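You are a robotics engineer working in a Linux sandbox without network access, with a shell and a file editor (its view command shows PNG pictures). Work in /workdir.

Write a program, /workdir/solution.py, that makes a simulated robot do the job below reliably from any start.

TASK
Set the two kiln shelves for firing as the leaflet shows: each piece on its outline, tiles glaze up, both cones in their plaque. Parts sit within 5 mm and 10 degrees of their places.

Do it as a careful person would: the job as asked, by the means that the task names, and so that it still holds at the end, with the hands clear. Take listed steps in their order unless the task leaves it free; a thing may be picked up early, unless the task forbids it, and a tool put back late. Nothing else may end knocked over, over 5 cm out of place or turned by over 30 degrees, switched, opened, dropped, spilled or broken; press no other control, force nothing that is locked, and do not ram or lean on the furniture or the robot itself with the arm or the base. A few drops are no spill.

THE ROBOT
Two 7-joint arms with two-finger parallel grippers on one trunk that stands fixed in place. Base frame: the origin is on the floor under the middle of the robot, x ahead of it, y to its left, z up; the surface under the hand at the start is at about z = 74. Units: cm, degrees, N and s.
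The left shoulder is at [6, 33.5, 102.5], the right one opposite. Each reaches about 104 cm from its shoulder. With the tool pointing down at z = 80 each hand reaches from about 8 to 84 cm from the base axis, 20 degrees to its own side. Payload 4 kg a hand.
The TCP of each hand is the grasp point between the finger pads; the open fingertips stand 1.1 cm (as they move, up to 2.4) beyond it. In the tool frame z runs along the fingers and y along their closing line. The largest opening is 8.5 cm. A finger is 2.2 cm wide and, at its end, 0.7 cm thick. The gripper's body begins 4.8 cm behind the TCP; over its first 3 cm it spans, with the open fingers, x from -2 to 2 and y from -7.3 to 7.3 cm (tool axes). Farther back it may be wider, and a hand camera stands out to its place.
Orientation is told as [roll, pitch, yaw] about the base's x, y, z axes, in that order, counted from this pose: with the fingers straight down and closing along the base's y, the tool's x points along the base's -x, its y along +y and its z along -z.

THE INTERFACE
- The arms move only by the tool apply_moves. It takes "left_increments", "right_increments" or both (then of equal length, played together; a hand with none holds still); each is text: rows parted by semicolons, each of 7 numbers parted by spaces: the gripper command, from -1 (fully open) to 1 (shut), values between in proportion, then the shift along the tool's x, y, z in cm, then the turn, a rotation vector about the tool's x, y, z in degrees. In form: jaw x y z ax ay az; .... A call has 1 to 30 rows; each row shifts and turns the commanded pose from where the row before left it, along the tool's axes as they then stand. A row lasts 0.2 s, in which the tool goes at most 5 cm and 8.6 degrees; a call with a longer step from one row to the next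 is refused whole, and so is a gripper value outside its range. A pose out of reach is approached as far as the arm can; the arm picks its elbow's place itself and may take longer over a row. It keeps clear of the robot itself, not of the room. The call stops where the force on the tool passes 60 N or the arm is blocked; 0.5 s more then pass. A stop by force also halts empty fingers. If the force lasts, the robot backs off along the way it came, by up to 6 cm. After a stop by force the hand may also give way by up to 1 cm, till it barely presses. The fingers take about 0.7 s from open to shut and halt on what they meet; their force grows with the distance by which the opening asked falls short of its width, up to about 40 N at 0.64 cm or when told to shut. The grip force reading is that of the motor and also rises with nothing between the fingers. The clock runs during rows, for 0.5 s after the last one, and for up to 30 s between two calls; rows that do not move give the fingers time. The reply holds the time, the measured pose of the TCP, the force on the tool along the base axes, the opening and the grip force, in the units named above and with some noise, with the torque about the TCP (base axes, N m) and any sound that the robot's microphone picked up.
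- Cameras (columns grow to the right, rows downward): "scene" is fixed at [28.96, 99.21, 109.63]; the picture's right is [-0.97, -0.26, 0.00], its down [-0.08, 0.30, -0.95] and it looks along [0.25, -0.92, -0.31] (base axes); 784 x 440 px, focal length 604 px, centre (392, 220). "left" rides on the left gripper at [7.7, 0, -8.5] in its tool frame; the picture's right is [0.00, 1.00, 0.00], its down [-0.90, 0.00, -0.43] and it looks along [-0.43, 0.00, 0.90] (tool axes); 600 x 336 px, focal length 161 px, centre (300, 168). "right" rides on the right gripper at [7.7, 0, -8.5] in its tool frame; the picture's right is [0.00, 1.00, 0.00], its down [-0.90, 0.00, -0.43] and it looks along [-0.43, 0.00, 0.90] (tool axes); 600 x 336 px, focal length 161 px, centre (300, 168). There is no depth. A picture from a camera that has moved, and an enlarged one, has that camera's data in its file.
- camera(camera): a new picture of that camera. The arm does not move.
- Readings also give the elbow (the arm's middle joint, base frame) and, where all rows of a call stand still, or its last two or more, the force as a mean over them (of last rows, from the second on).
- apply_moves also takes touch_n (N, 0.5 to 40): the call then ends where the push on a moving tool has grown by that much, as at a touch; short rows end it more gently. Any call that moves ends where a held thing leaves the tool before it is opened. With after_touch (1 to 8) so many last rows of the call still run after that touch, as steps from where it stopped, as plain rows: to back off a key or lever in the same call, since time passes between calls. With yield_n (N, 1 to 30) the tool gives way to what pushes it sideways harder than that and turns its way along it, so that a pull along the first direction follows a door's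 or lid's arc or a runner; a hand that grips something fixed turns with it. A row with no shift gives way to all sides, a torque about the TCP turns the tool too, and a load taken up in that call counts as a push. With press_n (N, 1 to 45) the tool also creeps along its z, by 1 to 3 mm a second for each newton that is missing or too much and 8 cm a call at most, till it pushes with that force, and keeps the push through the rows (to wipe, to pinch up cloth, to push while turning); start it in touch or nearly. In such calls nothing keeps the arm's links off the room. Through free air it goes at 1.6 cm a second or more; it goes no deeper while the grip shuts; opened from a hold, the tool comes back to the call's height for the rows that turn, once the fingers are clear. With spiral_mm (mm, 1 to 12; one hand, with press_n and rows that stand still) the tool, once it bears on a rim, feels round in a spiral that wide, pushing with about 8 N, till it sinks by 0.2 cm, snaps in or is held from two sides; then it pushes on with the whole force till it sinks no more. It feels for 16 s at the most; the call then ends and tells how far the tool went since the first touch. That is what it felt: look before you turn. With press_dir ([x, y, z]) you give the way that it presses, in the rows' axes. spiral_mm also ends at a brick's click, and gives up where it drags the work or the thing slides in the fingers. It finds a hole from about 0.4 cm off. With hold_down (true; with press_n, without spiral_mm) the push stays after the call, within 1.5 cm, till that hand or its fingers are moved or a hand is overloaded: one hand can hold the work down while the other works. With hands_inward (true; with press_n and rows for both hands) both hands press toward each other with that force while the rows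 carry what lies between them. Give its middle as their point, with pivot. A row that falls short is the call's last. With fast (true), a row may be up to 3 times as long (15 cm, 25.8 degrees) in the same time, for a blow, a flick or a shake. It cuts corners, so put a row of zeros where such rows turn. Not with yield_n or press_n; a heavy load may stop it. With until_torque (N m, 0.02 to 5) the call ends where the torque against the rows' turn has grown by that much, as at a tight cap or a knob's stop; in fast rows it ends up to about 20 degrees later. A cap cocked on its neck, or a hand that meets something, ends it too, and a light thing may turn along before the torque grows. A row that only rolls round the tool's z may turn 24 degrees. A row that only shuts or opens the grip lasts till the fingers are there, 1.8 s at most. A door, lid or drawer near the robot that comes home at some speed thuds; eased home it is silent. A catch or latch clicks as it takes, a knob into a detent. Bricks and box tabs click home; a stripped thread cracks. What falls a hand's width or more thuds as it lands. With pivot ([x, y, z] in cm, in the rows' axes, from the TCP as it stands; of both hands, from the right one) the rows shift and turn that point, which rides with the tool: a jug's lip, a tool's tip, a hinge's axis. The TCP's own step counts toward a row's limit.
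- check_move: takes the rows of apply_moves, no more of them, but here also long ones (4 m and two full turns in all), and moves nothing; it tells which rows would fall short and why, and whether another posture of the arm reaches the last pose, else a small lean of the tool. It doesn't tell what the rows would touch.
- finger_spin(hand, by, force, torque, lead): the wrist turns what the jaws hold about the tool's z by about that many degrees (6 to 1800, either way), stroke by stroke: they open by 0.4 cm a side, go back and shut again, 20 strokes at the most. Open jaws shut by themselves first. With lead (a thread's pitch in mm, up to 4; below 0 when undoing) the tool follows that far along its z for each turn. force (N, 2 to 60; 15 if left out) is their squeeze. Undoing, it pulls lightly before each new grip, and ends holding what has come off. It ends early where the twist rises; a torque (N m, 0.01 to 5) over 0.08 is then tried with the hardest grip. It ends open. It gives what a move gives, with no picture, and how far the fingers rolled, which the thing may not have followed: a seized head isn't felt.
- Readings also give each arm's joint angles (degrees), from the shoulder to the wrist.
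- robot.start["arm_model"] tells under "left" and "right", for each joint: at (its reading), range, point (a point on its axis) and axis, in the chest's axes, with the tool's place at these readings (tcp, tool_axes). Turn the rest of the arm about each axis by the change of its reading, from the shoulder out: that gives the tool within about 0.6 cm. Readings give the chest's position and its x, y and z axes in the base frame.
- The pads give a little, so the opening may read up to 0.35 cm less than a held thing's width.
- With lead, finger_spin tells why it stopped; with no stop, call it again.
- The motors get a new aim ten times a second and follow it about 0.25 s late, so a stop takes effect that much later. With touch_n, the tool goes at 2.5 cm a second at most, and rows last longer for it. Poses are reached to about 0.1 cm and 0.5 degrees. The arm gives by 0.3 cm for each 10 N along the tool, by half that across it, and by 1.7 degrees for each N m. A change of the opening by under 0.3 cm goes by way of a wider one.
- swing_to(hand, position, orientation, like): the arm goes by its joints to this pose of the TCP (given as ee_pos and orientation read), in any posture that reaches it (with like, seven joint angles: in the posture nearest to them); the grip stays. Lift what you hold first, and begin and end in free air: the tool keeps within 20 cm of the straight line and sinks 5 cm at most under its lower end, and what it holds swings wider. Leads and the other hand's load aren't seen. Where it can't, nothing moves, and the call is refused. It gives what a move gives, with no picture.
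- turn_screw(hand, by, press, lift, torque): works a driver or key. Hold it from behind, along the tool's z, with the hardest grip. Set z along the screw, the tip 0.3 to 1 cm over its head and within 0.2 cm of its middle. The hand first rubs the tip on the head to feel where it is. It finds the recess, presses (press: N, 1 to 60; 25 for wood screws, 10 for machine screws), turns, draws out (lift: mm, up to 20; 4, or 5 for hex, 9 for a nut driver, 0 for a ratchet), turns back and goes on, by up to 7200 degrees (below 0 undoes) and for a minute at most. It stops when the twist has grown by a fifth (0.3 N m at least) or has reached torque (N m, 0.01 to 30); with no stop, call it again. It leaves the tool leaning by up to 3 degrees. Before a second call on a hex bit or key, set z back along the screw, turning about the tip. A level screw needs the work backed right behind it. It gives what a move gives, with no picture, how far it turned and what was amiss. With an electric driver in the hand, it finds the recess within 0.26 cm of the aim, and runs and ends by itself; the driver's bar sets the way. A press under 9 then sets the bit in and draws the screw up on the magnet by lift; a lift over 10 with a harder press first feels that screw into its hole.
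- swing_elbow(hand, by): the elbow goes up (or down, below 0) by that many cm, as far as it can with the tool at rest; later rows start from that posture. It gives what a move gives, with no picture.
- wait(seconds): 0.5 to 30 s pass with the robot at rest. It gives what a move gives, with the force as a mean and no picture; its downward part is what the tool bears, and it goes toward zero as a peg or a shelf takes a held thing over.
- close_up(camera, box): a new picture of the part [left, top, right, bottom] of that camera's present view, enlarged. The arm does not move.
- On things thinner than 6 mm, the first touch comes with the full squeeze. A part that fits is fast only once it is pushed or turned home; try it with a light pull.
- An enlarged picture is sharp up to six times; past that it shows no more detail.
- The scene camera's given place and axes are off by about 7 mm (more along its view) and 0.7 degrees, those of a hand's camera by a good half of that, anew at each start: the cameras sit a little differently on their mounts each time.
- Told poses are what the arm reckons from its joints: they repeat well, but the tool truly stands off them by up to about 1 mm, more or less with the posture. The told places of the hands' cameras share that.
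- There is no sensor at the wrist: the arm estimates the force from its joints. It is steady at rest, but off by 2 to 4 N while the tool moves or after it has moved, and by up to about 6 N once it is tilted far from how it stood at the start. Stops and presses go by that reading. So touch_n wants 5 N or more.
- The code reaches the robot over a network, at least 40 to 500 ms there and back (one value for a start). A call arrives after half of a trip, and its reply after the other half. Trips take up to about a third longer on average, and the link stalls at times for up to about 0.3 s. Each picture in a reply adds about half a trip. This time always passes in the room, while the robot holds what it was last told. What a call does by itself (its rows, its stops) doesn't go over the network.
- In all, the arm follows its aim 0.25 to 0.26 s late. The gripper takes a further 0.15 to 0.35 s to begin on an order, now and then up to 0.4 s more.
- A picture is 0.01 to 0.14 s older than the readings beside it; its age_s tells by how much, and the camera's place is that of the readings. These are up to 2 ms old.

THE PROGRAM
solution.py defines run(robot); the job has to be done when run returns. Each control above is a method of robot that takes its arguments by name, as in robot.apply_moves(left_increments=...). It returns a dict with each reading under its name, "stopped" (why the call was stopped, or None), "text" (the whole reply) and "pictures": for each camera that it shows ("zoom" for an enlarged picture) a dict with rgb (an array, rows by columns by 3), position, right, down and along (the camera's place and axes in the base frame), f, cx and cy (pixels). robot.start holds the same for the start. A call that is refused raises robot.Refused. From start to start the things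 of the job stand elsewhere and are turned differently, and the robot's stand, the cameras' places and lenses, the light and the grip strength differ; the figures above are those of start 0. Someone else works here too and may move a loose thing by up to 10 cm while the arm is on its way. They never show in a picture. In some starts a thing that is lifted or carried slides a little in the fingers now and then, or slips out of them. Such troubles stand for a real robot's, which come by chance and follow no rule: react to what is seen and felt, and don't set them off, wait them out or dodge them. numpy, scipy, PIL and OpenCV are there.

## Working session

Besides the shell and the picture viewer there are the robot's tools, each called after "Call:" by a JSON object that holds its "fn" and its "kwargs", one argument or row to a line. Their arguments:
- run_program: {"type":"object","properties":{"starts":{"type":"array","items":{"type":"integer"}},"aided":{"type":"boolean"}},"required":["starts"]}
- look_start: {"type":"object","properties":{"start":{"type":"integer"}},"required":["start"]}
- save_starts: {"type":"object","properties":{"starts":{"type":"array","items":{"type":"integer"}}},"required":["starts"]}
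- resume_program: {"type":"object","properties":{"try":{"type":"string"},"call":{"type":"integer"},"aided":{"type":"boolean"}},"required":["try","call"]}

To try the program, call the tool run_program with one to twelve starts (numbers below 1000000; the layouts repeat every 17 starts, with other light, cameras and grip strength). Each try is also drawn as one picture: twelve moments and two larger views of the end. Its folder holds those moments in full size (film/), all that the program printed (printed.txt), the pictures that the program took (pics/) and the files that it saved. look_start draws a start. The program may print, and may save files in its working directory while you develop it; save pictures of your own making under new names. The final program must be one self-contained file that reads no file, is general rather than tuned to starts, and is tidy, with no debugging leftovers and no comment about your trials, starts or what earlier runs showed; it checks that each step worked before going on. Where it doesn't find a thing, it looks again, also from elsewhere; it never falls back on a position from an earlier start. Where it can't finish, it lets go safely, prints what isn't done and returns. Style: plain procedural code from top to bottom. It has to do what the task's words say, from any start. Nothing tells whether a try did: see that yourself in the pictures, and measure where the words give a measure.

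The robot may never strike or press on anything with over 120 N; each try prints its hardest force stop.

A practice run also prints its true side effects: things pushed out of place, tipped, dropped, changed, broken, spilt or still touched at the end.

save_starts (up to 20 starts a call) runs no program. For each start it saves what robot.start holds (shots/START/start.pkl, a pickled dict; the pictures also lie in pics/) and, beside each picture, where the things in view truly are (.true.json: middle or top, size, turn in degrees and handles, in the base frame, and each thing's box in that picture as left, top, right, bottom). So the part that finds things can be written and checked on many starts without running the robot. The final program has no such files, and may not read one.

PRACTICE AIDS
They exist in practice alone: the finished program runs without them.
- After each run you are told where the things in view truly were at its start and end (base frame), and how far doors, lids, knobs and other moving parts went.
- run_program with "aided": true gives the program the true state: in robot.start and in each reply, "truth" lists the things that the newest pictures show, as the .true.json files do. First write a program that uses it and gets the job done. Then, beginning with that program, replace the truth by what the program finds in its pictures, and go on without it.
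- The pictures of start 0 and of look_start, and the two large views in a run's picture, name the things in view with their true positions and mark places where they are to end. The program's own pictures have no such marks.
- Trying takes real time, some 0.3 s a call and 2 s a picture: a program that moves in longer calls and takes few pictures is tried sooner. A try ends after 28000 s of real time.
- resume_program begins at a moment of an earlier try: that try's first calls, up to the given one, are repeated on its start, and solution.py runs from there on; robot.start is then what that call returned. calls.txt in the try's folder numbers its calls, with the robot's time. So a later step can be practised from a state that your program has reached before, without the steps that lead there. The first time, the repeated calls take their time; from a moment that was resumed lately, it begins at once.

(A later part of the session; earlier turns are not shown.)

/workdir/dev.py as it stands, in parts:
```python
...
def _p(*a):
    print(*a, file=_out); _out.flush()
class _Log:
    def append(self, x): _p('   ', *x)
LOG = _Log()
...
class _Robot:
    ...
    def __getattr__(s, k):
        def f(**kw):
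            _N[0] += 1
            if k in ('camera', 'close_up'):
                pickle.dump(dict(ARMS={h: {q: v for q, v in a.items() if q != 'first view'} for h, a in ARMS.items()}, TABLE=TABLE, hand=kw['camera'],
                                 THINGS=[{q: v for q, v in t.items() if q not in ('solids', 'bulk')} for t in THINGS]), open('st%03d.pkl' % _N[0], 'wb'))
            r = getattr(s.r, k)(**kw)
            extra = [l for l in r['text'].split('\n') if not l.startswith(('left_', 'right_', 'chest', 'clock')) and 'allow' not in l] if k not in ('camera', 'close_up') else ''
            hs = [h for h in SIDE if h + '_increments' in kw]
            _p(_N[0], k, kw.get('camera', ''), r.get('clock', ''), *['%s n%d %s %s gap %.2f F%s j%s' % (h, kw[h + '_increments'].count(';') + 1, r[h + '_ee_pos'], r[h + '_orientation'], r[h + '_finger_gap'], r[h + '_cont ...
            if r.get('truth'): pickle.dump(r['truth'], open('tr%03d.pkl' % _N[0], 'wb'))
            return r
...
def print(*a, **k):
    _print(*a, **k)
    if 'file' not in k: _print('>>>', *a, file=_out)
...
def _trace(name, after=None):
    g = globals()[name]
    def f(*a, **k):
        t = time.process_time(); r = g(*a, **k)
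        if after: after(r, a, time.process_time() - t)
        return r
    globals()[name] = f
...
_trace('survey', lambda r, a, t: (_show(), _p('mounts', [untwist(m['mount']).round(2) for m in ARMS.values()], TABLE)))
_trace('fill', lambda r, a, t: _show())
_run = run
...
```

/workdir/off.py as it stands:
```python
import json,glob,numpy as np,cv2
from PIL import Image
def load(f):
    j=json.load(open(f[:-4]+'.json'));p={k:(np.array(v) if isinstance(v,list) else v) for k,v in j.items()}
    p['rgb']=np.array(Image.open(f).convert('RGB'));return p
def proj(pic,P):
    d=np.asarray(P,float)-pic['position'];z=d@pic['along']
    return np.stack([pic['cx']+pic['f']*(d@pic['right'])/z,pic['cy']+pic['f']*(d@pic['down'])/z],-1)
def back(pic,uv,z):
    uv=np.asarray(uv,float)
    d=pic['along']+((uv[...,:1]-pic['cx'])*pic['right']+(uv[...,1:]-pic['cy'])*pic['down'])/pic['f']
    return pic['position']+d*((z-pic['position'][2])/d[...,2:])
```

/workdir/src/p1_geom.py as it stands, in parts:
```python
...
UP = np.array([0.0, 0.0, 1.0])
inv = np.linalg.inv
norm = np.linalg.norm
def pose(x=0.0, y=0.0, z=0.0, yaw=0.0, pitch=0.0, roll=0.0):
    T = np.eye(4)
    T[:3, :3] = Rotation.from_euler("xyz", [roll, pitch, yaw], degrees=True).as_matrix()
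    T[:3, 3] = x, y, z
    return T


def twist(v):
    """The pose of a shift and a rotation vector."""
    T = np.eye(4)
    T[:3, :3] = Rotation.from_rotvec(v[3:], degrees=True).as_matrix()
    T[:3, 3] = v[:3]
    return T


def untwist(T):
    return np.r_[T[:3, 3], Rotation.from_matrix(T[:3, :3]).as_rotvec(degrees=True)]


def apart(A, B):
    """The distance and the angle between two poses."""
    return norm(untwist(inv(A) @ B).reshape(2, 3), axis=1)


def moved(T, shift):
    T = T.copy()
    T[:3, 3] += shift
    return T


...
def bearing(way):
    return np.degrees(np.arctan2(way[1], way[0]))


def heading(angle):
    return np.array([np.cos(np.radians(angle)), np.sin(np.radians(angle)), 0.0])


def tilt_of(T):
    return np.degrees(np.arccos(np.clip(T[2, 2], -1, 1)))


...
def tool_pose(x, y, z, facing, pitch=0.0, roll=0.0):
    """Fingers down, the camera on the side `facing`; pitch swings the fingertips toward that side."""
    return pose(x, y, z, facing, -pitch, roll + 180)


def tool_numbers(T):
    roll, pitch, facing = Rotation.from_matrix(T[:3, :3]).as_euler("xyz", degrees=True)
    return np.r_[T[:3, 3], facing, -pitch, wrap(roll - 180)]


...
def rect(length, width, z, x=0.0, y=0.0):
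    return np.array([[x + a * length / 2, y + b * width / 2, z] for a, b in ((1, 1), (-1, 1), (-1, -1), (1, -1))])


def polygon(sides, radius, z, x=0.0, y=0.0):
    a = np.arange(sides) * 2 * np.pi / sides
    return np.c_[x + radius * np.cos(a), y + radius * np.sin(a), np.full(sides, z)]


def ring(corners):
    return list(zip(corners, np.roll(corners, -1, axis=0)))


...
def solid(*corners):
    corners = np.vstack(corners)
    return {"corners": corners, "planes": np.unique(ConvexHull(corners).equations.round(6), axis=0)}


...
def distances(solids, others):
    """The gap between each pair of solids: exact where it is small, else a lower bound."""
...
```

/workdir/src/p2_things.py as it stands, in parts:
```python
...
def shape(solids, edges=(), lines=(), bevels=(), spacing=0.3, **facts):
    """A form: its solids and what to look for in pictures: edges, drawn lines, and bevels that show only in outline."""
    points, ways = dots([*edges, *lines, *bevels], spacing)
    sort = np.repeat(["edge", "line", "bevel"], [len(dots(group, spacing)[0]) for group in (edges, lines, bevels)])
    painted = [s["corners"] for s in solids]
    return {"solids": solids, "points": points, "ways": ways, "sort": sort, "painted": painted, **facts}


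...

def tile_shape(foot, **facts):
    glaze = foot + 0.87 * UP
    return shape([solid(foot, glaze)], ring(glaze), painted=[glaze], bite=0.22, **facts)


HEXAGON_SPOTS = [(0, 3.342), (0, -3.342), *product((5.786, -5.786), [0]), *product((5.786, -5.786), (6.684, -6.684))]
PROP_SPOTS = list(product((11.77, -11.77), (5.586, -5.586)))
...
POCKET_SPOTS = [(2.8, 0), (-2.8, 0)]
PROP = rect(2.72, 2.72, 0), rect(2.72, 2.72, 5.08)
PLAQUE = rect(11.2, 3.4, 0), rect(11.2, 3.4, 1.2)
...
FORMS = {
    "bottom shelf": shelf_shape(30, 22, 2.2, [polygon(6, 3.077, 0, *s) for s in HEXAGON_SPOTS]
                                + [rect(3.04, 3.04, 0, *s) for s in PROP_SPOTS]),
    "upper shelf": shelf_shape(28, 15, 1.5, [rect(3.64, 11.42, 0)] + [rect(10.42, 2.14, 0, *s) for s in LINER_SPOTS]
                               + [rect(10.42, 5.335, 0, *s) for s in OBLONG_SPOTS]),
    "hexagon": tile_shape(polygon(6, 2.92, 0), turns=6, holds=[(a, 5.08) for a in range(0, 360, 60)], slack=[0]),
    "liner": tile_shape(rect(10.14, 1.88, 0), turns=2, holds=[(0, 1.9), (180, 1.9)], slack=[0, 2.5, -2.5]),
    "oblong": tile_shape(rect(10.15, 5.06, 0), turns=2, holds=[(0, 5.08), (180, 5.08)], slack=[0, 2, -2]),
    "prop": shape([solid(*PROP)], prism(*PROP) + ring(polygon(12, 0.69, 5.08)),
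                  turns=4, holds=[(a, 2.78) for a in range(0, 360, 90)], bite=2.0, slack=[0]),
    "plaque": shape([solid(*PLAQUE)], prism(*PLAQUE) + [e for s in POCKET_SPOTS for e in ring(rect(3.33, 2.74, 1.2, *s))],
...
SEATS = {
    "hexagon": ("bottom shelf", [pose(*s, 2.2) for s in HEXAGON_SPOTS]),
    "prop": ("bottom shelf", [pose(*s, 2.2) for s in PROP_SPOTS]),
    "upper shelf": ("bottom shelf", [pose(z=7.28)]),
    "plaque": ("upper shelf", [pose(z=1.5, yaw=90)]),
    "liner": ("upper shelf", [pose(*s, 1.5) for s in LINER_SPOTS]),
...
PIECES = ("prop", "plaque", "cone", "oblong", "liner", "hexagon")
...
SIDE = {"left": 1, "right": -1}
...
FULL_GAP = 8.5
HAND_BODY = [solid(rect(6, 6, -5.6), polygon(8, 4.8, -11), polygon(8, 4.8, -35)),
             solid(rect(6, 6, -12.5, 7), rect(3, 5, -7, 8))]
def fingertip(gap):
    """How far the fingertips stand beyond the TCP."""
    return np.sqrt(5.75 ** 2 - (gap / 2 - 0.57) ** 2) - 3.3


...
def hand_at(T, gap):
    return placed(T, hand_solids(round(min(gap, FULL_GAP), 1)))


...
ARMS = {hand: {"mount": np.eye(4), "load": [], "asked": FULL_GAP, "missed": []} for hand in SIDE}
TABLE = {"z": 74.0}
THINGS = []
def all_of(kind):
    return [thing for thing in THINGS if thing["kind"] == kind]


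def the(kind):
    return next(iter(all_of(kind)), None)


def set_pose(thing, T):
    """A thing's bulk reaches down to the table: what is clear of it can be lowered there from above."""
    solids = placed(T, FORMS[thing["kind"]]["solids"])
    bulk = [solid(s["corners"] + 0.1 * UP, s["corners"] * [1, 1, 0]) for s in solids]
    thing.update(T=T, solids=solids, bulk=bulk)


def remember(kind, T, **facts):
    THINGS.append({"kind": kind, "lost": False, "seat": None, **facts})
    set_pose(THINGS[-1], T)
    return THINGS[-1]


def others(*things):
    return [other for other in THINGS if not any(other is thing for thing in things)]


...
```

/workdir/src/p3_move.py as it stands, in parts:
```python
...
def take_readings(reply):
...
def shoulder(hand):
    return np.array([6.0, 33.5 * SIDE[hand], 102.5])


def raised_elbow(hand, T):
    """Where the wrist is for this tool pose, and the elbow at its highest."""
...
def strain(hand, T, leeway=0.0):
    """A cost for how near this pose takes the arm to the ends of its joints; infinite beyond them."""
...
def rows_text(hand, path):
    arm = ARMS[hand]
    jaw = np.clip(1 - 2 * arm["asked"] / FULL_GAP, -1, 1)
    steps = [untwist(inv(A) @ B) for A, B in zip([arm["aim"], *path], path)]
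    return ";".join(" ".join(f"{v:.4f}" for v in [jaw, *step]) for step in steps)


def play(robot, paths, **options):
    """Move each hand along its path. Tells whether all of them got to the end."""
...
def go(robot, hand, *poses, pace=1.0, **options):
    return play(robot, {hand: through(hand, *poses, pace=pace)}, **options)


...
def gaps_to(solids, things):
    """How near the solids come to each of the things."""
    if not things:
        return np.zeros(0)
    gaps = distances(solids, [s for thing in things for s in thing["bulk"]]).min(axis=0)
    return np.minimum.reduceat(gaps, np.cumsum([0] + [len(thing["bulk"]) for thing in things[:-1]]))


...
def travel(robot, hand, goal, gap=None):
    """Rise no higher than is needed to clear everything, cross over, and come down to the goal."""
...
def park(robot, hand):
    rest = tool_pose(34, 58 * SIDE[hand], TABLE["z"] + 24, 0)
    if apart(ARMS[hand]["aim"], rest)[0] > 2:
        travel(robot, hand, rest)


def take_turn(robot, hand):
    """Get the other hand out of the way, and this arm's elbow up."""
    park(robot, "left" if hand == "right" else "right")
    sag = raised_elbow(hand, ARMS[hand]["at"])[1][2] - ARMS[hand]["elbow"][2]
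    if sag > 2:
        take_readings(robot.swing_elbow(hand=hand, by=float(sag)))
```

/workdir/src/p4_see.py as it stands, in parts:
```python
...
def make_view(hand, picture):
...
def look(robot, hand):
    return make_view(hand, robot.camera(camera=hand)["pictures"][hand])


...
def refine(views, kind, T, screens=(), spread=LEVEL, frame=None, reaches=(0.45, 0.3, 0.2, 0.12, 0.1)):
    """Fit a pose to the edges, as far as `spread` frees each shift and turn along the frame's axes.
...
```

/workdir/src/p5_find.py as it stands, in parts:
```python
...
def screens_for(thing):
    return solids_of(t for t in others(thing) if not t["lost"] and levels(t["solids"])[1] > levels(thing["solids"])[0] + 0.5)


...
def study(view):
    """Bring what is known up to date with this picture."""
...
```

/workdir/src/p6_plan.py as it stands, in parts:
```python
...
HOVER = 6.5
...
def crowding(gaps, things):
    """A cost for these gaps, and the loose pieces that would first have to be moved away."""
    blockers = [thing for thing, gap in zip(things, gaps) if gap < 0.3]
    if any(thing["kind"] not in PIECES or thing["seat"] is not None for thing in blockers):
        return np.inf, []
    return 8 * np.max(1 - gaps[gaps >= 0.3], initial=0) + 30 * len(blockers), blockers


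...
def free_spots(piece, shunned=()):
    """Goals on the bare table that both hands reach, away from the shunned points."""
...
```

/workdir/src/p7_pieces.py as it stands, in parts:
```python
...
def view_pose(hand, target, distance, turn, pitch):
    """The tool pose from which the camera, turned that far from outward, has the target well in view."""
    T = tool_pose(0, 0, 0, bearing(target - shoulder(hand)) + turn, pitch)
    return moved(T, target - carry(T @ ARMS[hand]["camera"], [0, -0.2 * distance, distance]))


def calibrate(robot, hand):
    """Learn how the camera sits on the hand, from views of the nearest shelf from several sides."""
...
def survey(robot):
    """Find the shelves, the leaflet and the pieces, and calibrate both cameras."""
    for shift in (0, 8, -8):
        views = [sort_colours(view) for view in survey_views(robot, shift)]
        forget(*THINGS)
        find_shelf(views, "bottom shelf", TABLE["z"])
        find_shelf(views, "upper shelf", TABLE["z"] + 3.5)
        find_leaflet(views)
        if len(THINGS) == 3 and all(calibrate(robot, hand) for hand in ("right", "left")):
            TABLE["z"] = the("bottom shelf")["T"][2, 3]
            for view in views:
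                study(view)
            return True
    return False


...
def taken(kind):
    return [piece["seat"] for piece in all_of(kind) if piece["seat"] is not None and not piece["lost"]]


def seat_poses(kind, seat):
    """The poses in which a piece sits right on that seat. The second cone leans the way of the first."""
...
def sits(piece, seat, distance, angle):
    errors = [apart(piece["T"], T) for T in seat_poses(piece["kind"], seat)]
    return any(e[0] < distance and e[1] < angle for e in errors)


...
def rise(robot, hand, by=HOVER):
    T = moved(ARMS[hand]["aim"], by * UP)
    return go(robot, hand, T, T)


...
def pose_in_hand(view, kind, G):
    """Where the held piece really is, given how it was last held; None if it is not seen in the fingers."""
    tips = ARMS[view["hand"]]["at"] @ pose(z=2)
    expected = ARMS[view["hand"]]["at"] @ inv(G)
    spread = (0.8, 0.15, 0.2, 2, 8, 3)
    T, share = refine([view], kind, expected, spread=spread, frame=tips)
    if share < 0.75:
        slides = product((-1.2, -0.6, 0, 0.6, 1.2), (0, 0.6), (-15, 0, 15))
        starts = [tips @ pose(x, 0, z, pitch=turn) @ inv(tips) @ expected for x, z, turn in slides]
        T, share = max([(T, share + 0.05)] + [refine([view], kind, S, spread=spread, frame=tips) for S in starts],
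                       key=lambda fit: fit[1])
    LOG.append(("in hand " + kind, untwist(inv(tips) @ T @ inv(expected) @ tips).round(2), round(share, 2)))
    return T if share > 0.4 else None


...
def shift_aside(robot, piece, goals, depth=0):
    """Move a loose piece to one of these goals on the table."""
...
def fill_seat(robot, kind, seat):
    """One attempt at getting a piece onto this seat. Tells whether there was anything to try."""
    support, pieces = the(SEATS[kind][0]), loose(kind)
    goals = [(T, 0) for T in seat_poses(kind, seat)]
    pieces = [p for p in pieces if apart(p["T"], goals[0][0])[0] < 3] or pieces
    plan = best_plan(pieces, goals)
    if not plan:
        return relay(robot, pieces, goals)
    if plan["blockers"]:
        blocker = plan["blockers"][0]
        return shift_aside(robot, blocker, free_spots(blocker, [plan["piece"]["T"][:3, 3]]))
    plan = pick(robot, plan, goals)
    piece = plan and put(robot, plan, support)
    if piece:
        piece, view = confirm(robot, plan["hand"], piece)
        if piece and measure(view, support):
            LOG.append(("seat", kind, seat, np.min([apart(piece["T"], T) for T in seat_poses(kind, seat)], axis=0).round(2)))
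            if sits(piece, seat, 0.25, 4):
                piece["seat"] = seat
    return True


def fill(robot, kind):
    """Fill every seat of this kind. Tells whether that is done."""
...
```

View /workdir/my/m.png

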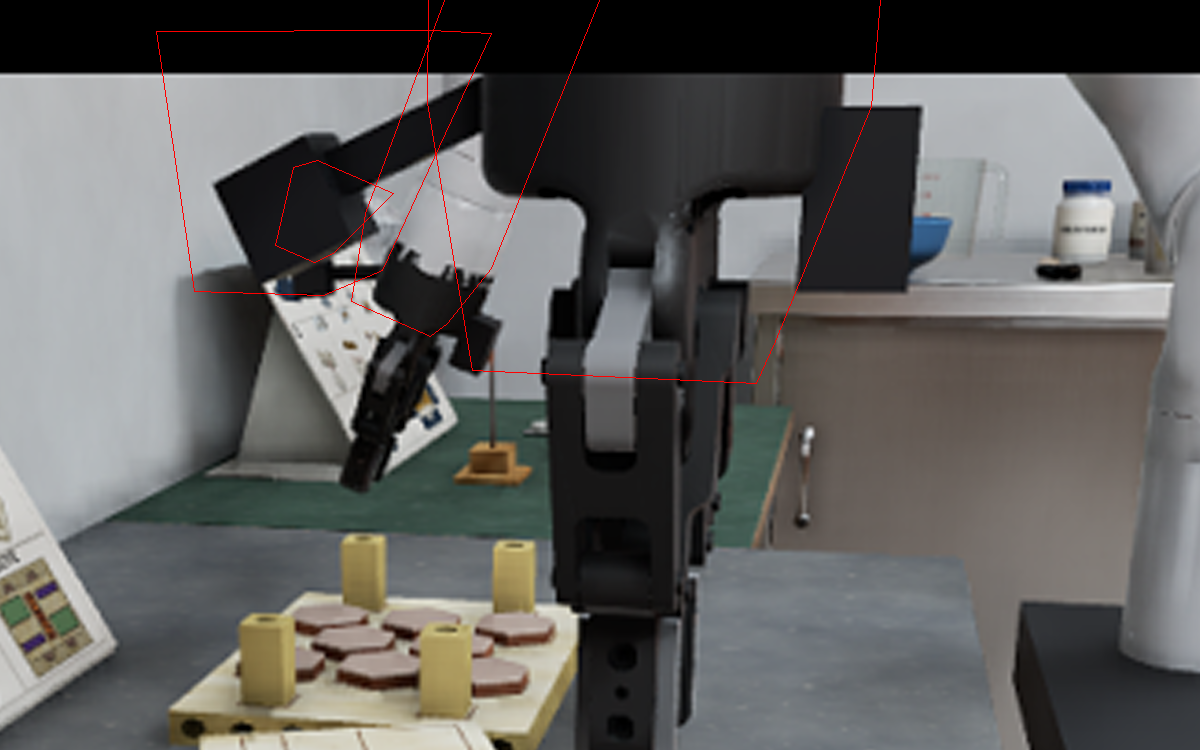

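```bash
cd /workdir && python3 - <<'EOF'
s=open('src/p2_things.py').read()
a=s.index("def tile_shape");b=s.index("HEXAGON_SPOTS =")
s=s[:a]+'''def tile_shape(foot, rim, top, **facts):
    """The glaze begins at the rim."""
    return shape([solid(foot, rim, top)], ring(foot) + ring(rim), bevels=ring(top), painted=[np.vstack([rim, top])],
                 bite=0.22, **facts)


'''+s[b:]
s=s.replace('''tile_shape(polygon(6, 2.92, 0), turns=6,''','''tile_shape(polygon(6, 2.8, 0), polygon(6, 2.94, 0.7), polygon(6, 2.75, 1),
                          turns=6,''')
s=s.replace('''tile_shape(rect(10.14, 1.88, 0), turns=2,''','''tile_shape(rect(10.1, 1.85, 0), rect(10.16, 1.9, 0.75), rect(10, 1.75, 1),
                        turns=2,''')
s=s.replace('''tile_shape(rect(10.15, 5.06, 0), turns=2,''','''tile_shape(rect(10.1, 5, 0), rect(10.16, 5.08, 0.75), rect(10, 4.9, 1),
                         turns=2,''')
s=s.replace("rect(2.72, 2.72, 0), rect(2.72, 2.72, 5.08)","rect(2.69, 2.69, 0), rect(2.69, 2.69, 5.05)").replace("polygon(12, 0.69, 5.08)","polygon(12, 0.66, 5.05)").replace("(a, 2.78)","(a, 2.8)")
s=s.replace("solid(rect(6, 6, -5.6), polygon(8, 4.8, -11), polygon(8, 4.8, -35))","solid(rect(6, 6, -5.6), polygon(8, 4.8, -11), polygon(8, 4.8, -35), rect(3, 4, -8.5, -5))")
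open('src/p2_things.py','w').write(s)

s=open('src/p7_pieces.py').read()
a=s.index("    spread = (0.8, 0.15");b=s.index('    LOG.append(("in hand')
s=s[:a]+'''    T, share = refine([view], kind, expected, spread=(0.4, 0.15, 0.04, 0.5, 0.5, 3), frame=tips)
    if share < 0.8:
        slides = product((-1.2, -0.6, 0, 0.6, 1.2), (0, 0.6), (-15, 0, 15))
        starts = [tips @ pose(x, 0, z, pitch=turn) @ inv(tips) @ expected for x, z, turn in slides]
        fits = [refine([view], kind, S, spread=(0.8, 0.15, 0.3, 2, 8, 3), frame=tips) for S in starts]
        T, share = max([(T, share + 0.1), *fits], key=lambda fit: fit[1])
'''+s[b:]
s=s.replace('''        if len(THINGS) == 3 and all(calibrate(robot, hand) for hand in ("right", "left")):
            TABLE["z"] = the("bottom shelf")["T"][2, 3]
''','''        if len(THINGS) == 3 and all(calibrate(robot, hand) for hand in ("left", "right")):
            TABLE["z"] = the("bottom shelf")["T"][2, 3]
            remember("stand", moved(the("upper shelf")["T"], -3.5 * UP))
''')
s=s.replace('''            if sits(piece, seat, 0.25, 4):''','''            if sits(piece, seat, 0.3, 5):''')
s+='''def inspect(robot, shelf):
    """Look at a shelf from two sides. What does not sit right on it any more loses its seat."""
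    hand = min(SIDE, key=lambda h: norm(shelf["T"][:3, 3] - shoulder(h)))
    take_turn(robot, hand)
    views = []
    for turn in (-45, 45):
        travel(robot, hand, view_pose(hand, shelf["T"][:3, 3] + 3 * UP, 25, turn, 12), FULL_GAP)
        views.append(study(look(robot, hand)))
    set_pose(shelf, refine(views, shelf["kind"], shelf["T"], screens_for(shelf))[0])
    for kind in [k for k in PIECES if shelf["kind"] in (SEATS[k][0], SEATS.get(SEATS[k][0], [0])[0]) and
                 (shelf["kind"] == "upper shelf") == (k not in ("hexagon", "prop"))]:
        for piece in all_of(kind):
            T, share = refine(views, kind, piece["T"], screens_for(piece))
            set_pose(piece, T)
            seats = [seat for seat in range(len(SEATS[kind][1])) if sits(piece, seat, 0.35, 7)]
            LOG.append(("inspect", kind, piece["seat"], seats, round(share, 2), piece["lost"], min(apart(T, P)[0] for seat in range(len(SEATS[kind][1])) for P in seat_poses(kind, seat)).round(2)))
            piece["seat"] = seats[0] if seats and share > 0.4 and not piece["lost"] else None


'''
open('src/p7_pieces.py','w').write(s)
EOF
cat > src/p8_shelf.py <<'EOF'
# ---------------------------------------------------------------- the upper shelf, pressed between both hands

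STANDOFF = 0.7
SQUEEZE = 1.05
SHELF_LIFT = 3.2


def shelf_holds():
    """The ways to set open fingers against a side of the shelf. Leaning, they reach a little under it."""
    length, width, _ = FORMS["upper shelf"]["size"]
    for side, lean, camera, depth in product((0, 90, 180, 270), (12, 7, 2), (1, -1), (1.9, 1.2)):
        edge = heading(side) * (width if side % 180 else length) / 2
        G = tool_pose(*edge, side + 90 + 90 * camera, camera * lean) @ pose(-1.1 * camera, 0, depth - fingertip(FULL_GAP))
        yield {"side": side, "G": G, "cost": (12 - lean) / 2 + (camera < 0) + 3 * (1.9 - depth) + 2 * bool(side % 180)}


def held_at(S, hold, inward=0.0):
    return S @ moved(hold["G"], -inward * heading(hold["side"]))


def glide(A, B, rows):
    step = untwist(inv(A) @ B)
    return [A @ twist(step * s * s * (3 - 2 * s)) for s in np.arange(1, rows + 1) / rows]


def shelf_stops(start, goal):
    high = goal[2, 3] + SHELF_LIFT
    return [start, moved(start, (high - start[2, 3]) * UP), moved(goal, SHELF_LIFT * UP), goal]


def arm_line(hand, T):
    wrist, elbow = raised_elbow(hand, T)
    joints = [shoulder(hand), elbow, wrist, T[:3, 3] - 12 * T[:3, 2]]
    return np.vstack([np.linspace(a, b, 10) for a, b in zip(joints, joints[1:])])


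def plan_shelf(shelf, refused):
    """The cheapest goal and pair of holds by which both hands can carry the shelf onto the props, or None."""
    things, plans = others(shelf), []
    for g, goal in enumerate(seat_poses("upper shelf", 0)):
        stops = shelf_stops(shelf["T"], goal)
        route = [*stops[:2], *glide(*stops[1:3], 8), goal]
        options = {hand: [] for hand in SIDE}
        for hand, (h, hold) in product(SIDE, enumerate(shelf_holds())):
            cost = hold["cost"] + max(strain(hand, held_at(S, hold)) for S in route)
            if cost < np.inf:
                spots = [held_at(shelf["T"], hold, -STANDOFF), *(held_at(S, hold) for S in route)]
                near, blockers = crowding(np.min([gaps_to(hand_at(T, FULL_GAP), things) for T in spots], axis=0), things)
                options[hand] += [{**hold, "cost": cost + near, "blockers": blockers, "name": h}] * bool(near < np.inf)
        plans += [{"goal": goal, "route": route, "left": a, "right": b, "cost": a["cost"] + b["cost"],
                   "name": (g, a["name"], b["name"])}
                  for a, b in product(options["left"], options["right"]) if abs(a["side"] - b["side"]) == 180]
    best, least = None, np.inf
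    for plan in sorted(plans, key=lambda p: p["cost"]):
        if plan["cost"] < least and plan["name"] not in refused:
            lines = [[arm_line(hand, held_at(S, plan[hand])) for hand in SIDE] for S in plan["route"]]
            between = min(norm(a[:, None] - b, axis=2).min() for a, b in lines)
            hands = distances(*(hand_at(plan[hand]["G"], FULL_GAP) for hand in SIDE)).min()
            if between > 11 and hands > 2 and plan["cost"] + max(0, 17 - between) * 2 < least:
                best, least = {**plan, "between": between}, plan["cost"] + max(0, 17 - between) * 2
    return best


def go_both(robot, goals, rows=5):
    return play(robot, {hand: glide(ARMS[hand]["aim"], T, rows) + [T] for hand, T in goals.items()})


def shelf_paths(stops):
    """Both hands' rows for taking what is between them through these poses."""
    path = [S for A, B in zip(stops, stops[1:]) for S in glide(A, B, int(np.clip(apart(A, B) @ [0.7, 0.2], 8, 45)))]
    return {hand: [S @ inv(stops[0]) @ arm["aim"] for S in path] for hand, arm in ARMS.items()}


def see_shelf(robot, shelf, expected):
    """Look at the shelf with both hands. Tells whether it is near the expected pose."""
    views = [look(robot, hand) for hand in SIDE]
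    T, share = refine(views, "upper shelf", expected, spread=(1, 1, 0.5, 2, 2, 3), reaches=(1, 0.7, 0.4, 0.2, 0.1))
    LOG.append(("see shelf", untwist(inv(expected) @ T).round(2), round(share, 2)))
    if share > 0.5:
        set_pose(shelf, T)
    return share > 0.5


def open_hands(robot, plan, shelf):
    """Ease the pressure on both sides alike, so that the shelf stays put, then step away and up."""
    go_both(robot, {hand: arm["at"] for hand, arm in ARMS.items()})
    for shift in (0, HOVER + 1):
        outward = {hand: shelf["T"][:3, :3] @ heading(plan[hand]["side"]) * STANDOFF * (not shift) for hand in SIDE}
        go_both(robot, {hand: moved(arm["aim"], outward[hand] + shift * UP) for hand, arm in ARMS.items()})


def carry_shelf(robot, shelf, plan):
    """Press the shelf between both hands and set it on the props. Tells whether the arms could follow the plan."""
    for hand in SIDE:
        park(robot, hand)
    for hand in sorted(SIDE, key=lambda h: -held_at(shelf["T"], plan[h])[0, 3]):
        lift_elbow(robot, hand)
        if not travel(robot, hand, moved(held_at(shelf["T"], plan[hand], -STANDOFF), (HOVER + 1) * UP), FULL_GAP):
            return False
    before = shelf["T"]
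    for hand in SIDE:
        study(look(robot, hand))
    again = see_shelf(robot, shelf, before) and plan_shelf(shelf, ())
    if not again or any(again[hand]["blockers"] for hand in SIDE) or apart(before, shelf["T"])[0] > 1:
        return True
    start = shelf["T"]
    for hand in SIDE:
        beside = held_at(start, plan[hand], -STANDOFF)
        over = moved(beside, (HOVER + 1) * UP)
        if not go(robot, hand, over, over, beside, beside, touch_n=10):
            for hand in SIDE:
                rise(robot, hand)
            return False
    go_both(robot, {hand: held_at(start, plan[hand], SQUEEZE) for hand in SIDE}, 8)
    pressure = np.mean([ARMS[hand]["force"] @ start[:3, :3] @ heading(plan[hand]["side"]) for hand in SIDE])
    stops = shelf_stops(start, plan["goal"])
    rows = {hand + "_increments": rows_text(hand, path[::-1][::3][::-1]) for hand, path in shelf_paths(stops).items()}
    text = robot.check_move(**rows)["text"]
    LOG.append(("pressure", pressure, text))
    if pressure < 10 or "short" in text:
        open_hands(robot, plan, shelf)
        return False
    if not (play(robot, shelf_paths(stops[:2])) and see_shelf(robot, shelf, stops[1]) and tilt_of(shelf["T"]) < 5):
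        play(robot, shelf_paths(stops[1::-1]))
        open_hands(robot, plan, shelf)
        return False
    play(robot, shelf_paths([shelf["T"], stops[2]]))
    for height in (SHELF_LIFT, 1.0):
        aim = moved(plan["goal"], height * UP)
        if height == SHELF_LIFT and see_shelf(robot, shelf, aim) or height < SHELF_LIFT:
            play(robot, shelf_paths([shelf["T"], aim]))
        see_shelf(robot, shelf, aim)
    play(robot, shelf_paths([shelf["T"], moved(plan["goal"], -0.3 * UP)]))
    set_pose(shelf, plan["goal"])
    open_hands(robot, plan, shelf)
    return True


def set_upper_shelf(robot):
    """Get the upper shelf onto the props. Tells whether it sits right."""
    shelf, refused = the("upper shelf"), []
    for _ in range(8):
        plan = plan_shelf(shelf, refused)
        if not plan:
            return False
        blockers = plan["left"]["blockers"] + plan["right"]["blockers"]
        if blockers:
            sites = [held_at(S, plan[hand])[:3, 3] for S in (shelf["T"], plan["goal"]) for hand in SIDE]
            if not shift_aside(robot, blockers[0], free_spots(blockers[0], sites)):
                refused.append(plan["name"])
        elif not carry_shelf(robot, shelf, plan):
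            refused.append(plan["name"])
        elif see_shelf(robot, shelf, shelf["T"]) and sits(shelf, 0, 0.3, 1.5):
            set_pose(shelf, pose(*shelf["T"][:3, 3], bearing(shelf["T"][:, 0])))
            shelf["seat"] = 0
            return True
    return False


EOF
cat > src/p9_run.py <<'EOF'
# ---------------------------------------------------------------- the job

def load_shelf(robot, name, kinds):
    """Seat these kinds of pieces in turn, until a last look finds them all in place."""
    for _ in range(3):
        if not all(fill(robot, kind) for kind in kinds):
            return False
        inspect(robot, the(name))
        if all(len(taken(kind)) == len(SEATS[kind][1]) for kind in kinds):
            return True
    return False


def run(robot):
    take_readings(robot.start)
    for hand, arm in ARMS.items():
        arm["aim"] = arm["at"]
        arm["first view"] = make_view(hand, robot.start["pictures"][hand])
    done = (survey(robot) and load_shelf(robot, "bottom shelf", ("hexagon", "prop")) and set_upper_shelf(robot)
            and load_shelf(robot, "upper shelf", ("plaque", "liner", "oblong", "cone")))
    for hand in SIDE:
        park(robot, hand)
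    if done:
        print("Both shelves are set.")
    for kind, (_, seats) in SEATS.items():
        if len(taken(kind)) < len(seats):
            print(f"Not done: {len(seats) - len(taken(kind))} x {kind} not in place.")
EOF
python3 - <<'EOF'
s=open('/workdir/src/p3_move.py').read()
a=s.index("def take_turn")
s=s[:a]+'''def lift_elbow(robot, hand):
    sag = raised_elbow(hand, ARMS[hand]["at"])[1][2] - ARMS[hand]["elbow"][2]
    if sag > 1.5:
        take_readings(robot.swing_elbow(hand=hand, by=float(sag)))


def take_turn(robot, hand):
    """Get the other hand out of the way, and this arm's elbow up."""
    park(robot, "left" if hand == "right" else "right")
    lift_elbow(robot, hand)


'''
open('/workdir/src/p3_move.py','w').write(s)
s=open('/workdir/dev.py').read()
s=s.replace("hs = [h for h in SIDE if h + '_increments' in kw]","hs = [h for h in SIDE if h + '_increments' in kw and k == 'apply_moves']")
s=s.replace("_trace('fill',","_trace('plan_shelf', lambda r, a, t: _p('  shelf plan %.2fs' % t, r and (r['name'], round(r['cost'], 1), round(r['between'], 1), [(r[h]['side'], tool_numbers(r[h]['G']).round(1).tolist(), [b['kind'] for b in r[h]['blockers']]) for h in SIDE])))\n_trace('fill',")
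open('/workdir/dev.py','w').write(s)
EOF
cat > t7.py <<'EOF'
from offl import *
for h,a in ARMS.items(): a['aim']=a['at']=tool_pose(34,58*SIDE[h],98,0)
for n in range(17):
    THINGS.clear();tr={}
    for c in ('scene','left','right'):
        for t in json.load(open(f'shots/{n}/pics/000_{c}.true.json'))['things']: tr[t['name']]=t
    b,u=tr['bottom shelf'],tr['upper shelf']
    B=remember('bottom shelf',pose(*b['centre'][:2],74,b['yaw']));U=remember('upper shelf',pose(*u['centre'][:2],77.5,u['yaw']))
    remember('stand',moved(U['T'],-3.5*UP));remember('leaflet',pose(80,0,74))
    for k in('hexagon','prop'):
        for i,S in enumerate(SEATS[k][1]): remember(k,B['T']@S,seat=i)
    t=time.time();r=plan_shelf(U,())
    print(n,b['centre'][:2],b['yaw'],u['centre'][:2],u['yaw'],'%.1fs'%(time.time()-t),r and (round(r['cost'],1),round(r['between'],1),[(r[h]['side'],tool_numbers(r[h]['G'])[2:5].round(1).tolist()) for h in SIDE]))
EOF
python3 t7.py
```

```text
0 [58.0, -14.5] -89.0 [49.9, 23.0] -67.0 0.3s (np.float64(12.6), np.float64(34.8), [(180, [-1.0, 180.0, -12.0]), (0, [-1.0, 180.0, 12.0])])
1 [53.7, -11.0] 54.0 [51.6, 22.1] -65.0 0.4s None
2 [51.4, -5.8] 2.0 [51.0, 33.6] -83.0 0.3s (np.float64(18.6), np.float64(15.2), [(180, [-1.0, -0.0, 12.0]), (0, [-0.9, 0.0, -7.0])])
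3 [43.2, -9.3] 52.0 [52.8, 20.9] -89.0 0.5s None
4 [45.9, -15.1] 127.0 [62.6, 16.9] -89.0 0.3s (np.float64(12.6), np.float64(34.8), [(180, [-1.0, -0.0, 12.0]), (0, [-1.0, 0.0, -12.0])])
5 [58.3, -20.0] -90.0 [55.5, 12.2] -90.0 0.3s (np.float64(14.0), np.float64(35.0), [(180, [-1.0, -0.0, 12.0]), (0, [-0.3, 180.0, 12.0])])
6 [58.3, -20.0] -90.0 [56.0, 19.8] -87.0 0.2s (np.float64(11.8), np.float64(34.8), [(180, [-1.0, -0.0, 12.0]), (0, [-1.0, 180.0, 12.0])])
7 [46.4, -23.7] -8.0 [57.4, 10.9] -87.0 0.4s (np.float64(10.5), np.float64(11.7), [(90, [-1.0, 90.0, -12.0]), (270, [-1.0, 90.0, 12.0])])
8 [60.0, -15.3] -90.0 [56.6, 17.2] -96.0 0.3s (np.float64(14.8), np.float64(35.0), [(180, [-1.0, -0.0, 12.0]), (0, [-0.3, 180.0, 12.0])])
9 [56.7, -8.7] -89.0 [53.8, 25.8] -97.0 0.3s (np.float64(12.1), np.float64(34.8), [(180, [-1.0, -0.0, 12.0]), (0, [-1.0, 180.0, 12.0])])
10 [48.0, -12.5] 172.0 [60.0, 28.9] -91.0 0.3s (np.float64(15.5), np.float64(17.8), [(180, [-1.0, -0.0, 12.0]), (0, [-1.0, 0.0, -12.0])])
11 [58.3, -15.0] -90.0 [55.6, 23.8] -89.0 0.2s (np.float64(11.8), np.float64(34.8), [(180, [-1.0, -0.0, 12.0]), (0, [-1.0, 180.0, 12.0])])
12 [50.6, -25.4] 30.0 [51.1, 12.6] -90.0 0.2s None
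13 [58.3, -5.0] -90.0 [55.2, 31.9] -88.0 0.2s (np.float64(11.6), np.float64(34.8), [(180, [-1.0, 180.0, -12.0]), (0, [-1.0, 180.0, 12.0])])
14 [57.3, -16.6] -91.0 [58.8, 23.8] -87.0 0.2s (np.float64(11.7), np.float64(34.8), [(180, [-1.0, -0.0, 12.0]), (0, [-1.0, 180.0, 12.0])])
15 [58.3, -25.0] -90.0 [51.7, 13.5] -75.0 0.2s (np.float64(12.2), np.float64(34.8), [(180, [-1.0, -0.0, 12.0]), (0, [-1.0, 180.0, 12.0])])
16 [46.7, -20.9] 131.0 [53.9, 9.2] -88.0 0.4s (np.float64(12.8), np.float64(12.4), [(90, [-1.0, 90.0, -12.0]), (270, [-0.9, 90.0, 7.0])])
```

```bash
cd /workdir; ls; ls src; wc -l src/*.py; cat build.sh; cat src/p1_geom.py
```

```text
__pycache__
build.sh
col.py
dev.py
geo.py
geo2.py
geo3.py
kin0.py
lib0.py
lib1.py
mont.py
my
off.py
offl.py
p1_geom.py
p2_see.py
pics
runs
shots
solution.py
src
start0
t1.py
t2.py
t3.py
t4.py
t5.py
t6.py
t7.py
p1_geom.py
p2_things.py
p3_move.py
p4_see.py
p5_find.py
p6_plan.py
p7_pieces.py
p8_shelf.py
p9_run.py
  134 src/p1_geom.py
  147 src/p2_things.py
  156 src/p3_move.py
  147 src/p4_see.py
  214 src/p5_find.py
   97 src/p6_plan.py
  293 src/p7_pieces.py
  159 src/p8_shelf.py
   27 src/p9_run.py
 1374 total
#!/bin/bash
# ./build.sh [final]
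cd /workdir
if [ "$1" = final ]; then cat src/p*.py | grep -v '^ *LOG\.append' | python3 -c "import sys;print(sys.stdin.read().replace('LOG = []\n\n\n','').rstrip())" > solution.py
else cat src/p*.py dev.py $1 > solution.py; fi
python3 -m py_compile solution.py && wc -l solution.py
"""Loads two kiln shelves as the leaflet shows: hexagons, props, upper shelf, plaque, tiles and cones.

The hand cameras find every piece. Each one is looked at before it is picked, again in the fingers over
its outline, and once more after it is let go. Both hands together carry the upper shelf.
"""
from functools import lru_cache
from itertools import product

import cv2
import numpy as np
from scipy.optimize import nnls
from scipy.spatial import ConvexHull
from scipy.spatial.transform import Rotation

# ---------------------------------------------------------------- poses (4 x 4 matrices; cm and degrees)

UP = np.array([0.0, 0.0, 1.0])
inv = np.linalg.inv
norm = np.linalg.norm


def pose(x=0.0, y=0.0, z=0.0, yaw=0.0, pitch=0.0, roll=0.0):
    T = np.eye(4)
    T[:3, :3] = Rotation.from_euler("xyz", [roll, pitch, yaw], degrees=True).as_matrix()
    T[:3, 3] = x, y, z
    return T


def twist(v):
    """The pose of a shift and a rotation vector."""
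    T = np.eye(4)
    T[:3, :3] = Rotation.from_rotvec(v[3:], degrees=True).as_matrix()
    T[:3, 3] = v[:3]
    return T


def untwist(T):
    return np.r_[T[:3, 3], Rotation.from_matrix(T[:3, :3]).as_rotvec(degrees=True)]


def apart(A, B):
    """The distance and the angle between two poses."""
    return norm(untwist(inv(A) @ B).reshape(2, 3), axis=1)


def moved(T, shift):
    T = T.copy()
    T[:3, 3] += shift
    return T


def carry(T, points):
    return np.asarray(points) @ T[:3, :3].T + T[:3, 3]


def bearing(way):
    return np.degrees(np.arctan2(way[1], way[0]))


def heading(angle):
    return np.array([np.cos(np.radians(angle)), np.sin(np.radians(angle)), 0.0])


def tilt_of(T):
    return np.degrees(np.arccos(np.clip(T[2, 2], -1, 1)))


def wrap(angle, period=360.0):
    return (angle + period / 2) % period - period / 2


def tool_pose(x, y, z, facing, pitch=0.0, roll=0.0):
    """Fingers down, the camera on the side `facing`; pitch swings the fingertips toward that side."""
    return pose(x, y, z, facing, -pitch, roll + 180)


def tool_numbers(T):
    roll, pitch, facing = Rotation.from_matrix(T[:3, :3]).as_euler("xyz", degrees=True)
    return np.r_[T[:3, 3], facing, -pitch, wrap(roll - 180)]


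# ---------------------------------------------------------------- convex solids

def rect(length, width, z, x=0.0, y=0.0):
    return np.array([[x + a * length / 2, y + b * width / 2, z] for a, b in ((1, 1), (-1, 1), (-1, -1), (1, -1))])


def polygon(sides, radius, z, x=0.0, y=0.0):
    a = np.arange(sides) * 2 * np.pi / sides
    return np.c_[x + radius * np.cos(a), y + radius * np.sin(a), np.full(sides, z)]


def ring(corners):
    return list(zip(corners, np.roll(corners, -1, axis=0)))


def prism(foot, top):
    return ring(foot) + ring(top) + list(zip(foot, top))


def solid(*corners):
    corners = np.vstack(corners)
    return {"corners": corners, "planes": np.unique(ConvexHull(corners).equations.round(6), axis=0)}


def placed(T, solids):
    back = inv(T)
    return [{"corners": carry(T, s["corners"]), "planes": s["planes"] @ back} for s in solids]


def levels(solids):
    """The lowest and the highest z of the solids."""
    z = np.concatenate([s["corners"][:, 2] for s in solids])
    return z.min(), z.max()


def beyond_faces(solids, others):
    """For each pair, how far the other solid lies outside the face that parts them best."""
    planes = np.vstack([s["planes"] for s in solids])
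    heights = planes[:, :3] @ np.vstack([s["corners"] for s in others]).T + planes[:, 3:]
    least = np.minimum.reduceat(heights, np.cumsum([0] + [len(s["corners"]) for s in others[:-1]]), axis=1)
    return np.maximum.reduceat(least, np.cumsum([0] + [len(s["planes"]) for s in solids[:-1]]), axis=0)


def distances(solids, others):
    """The gap between each pair of solids: exact where it is small, else a lower bound."""
    gaps = np.maximum(beyond_faces(solids, others), beyond_faces(others, solids).T)
    for i, k in zip(*np.nonzero(gaps < 1.5)):
        links = (solids[i]["corners"][:, None] - others[k]["corners"]).reshape(-1, 3)
        mix = nnls(np.vstack([links.T, np.ones(len(links))]), np.r_[0, 0, 0, 1.0], maxiter=1000)[0]
        gaps[i, k] = norm(mix @ links) / mix.sum()
    return gaps
```

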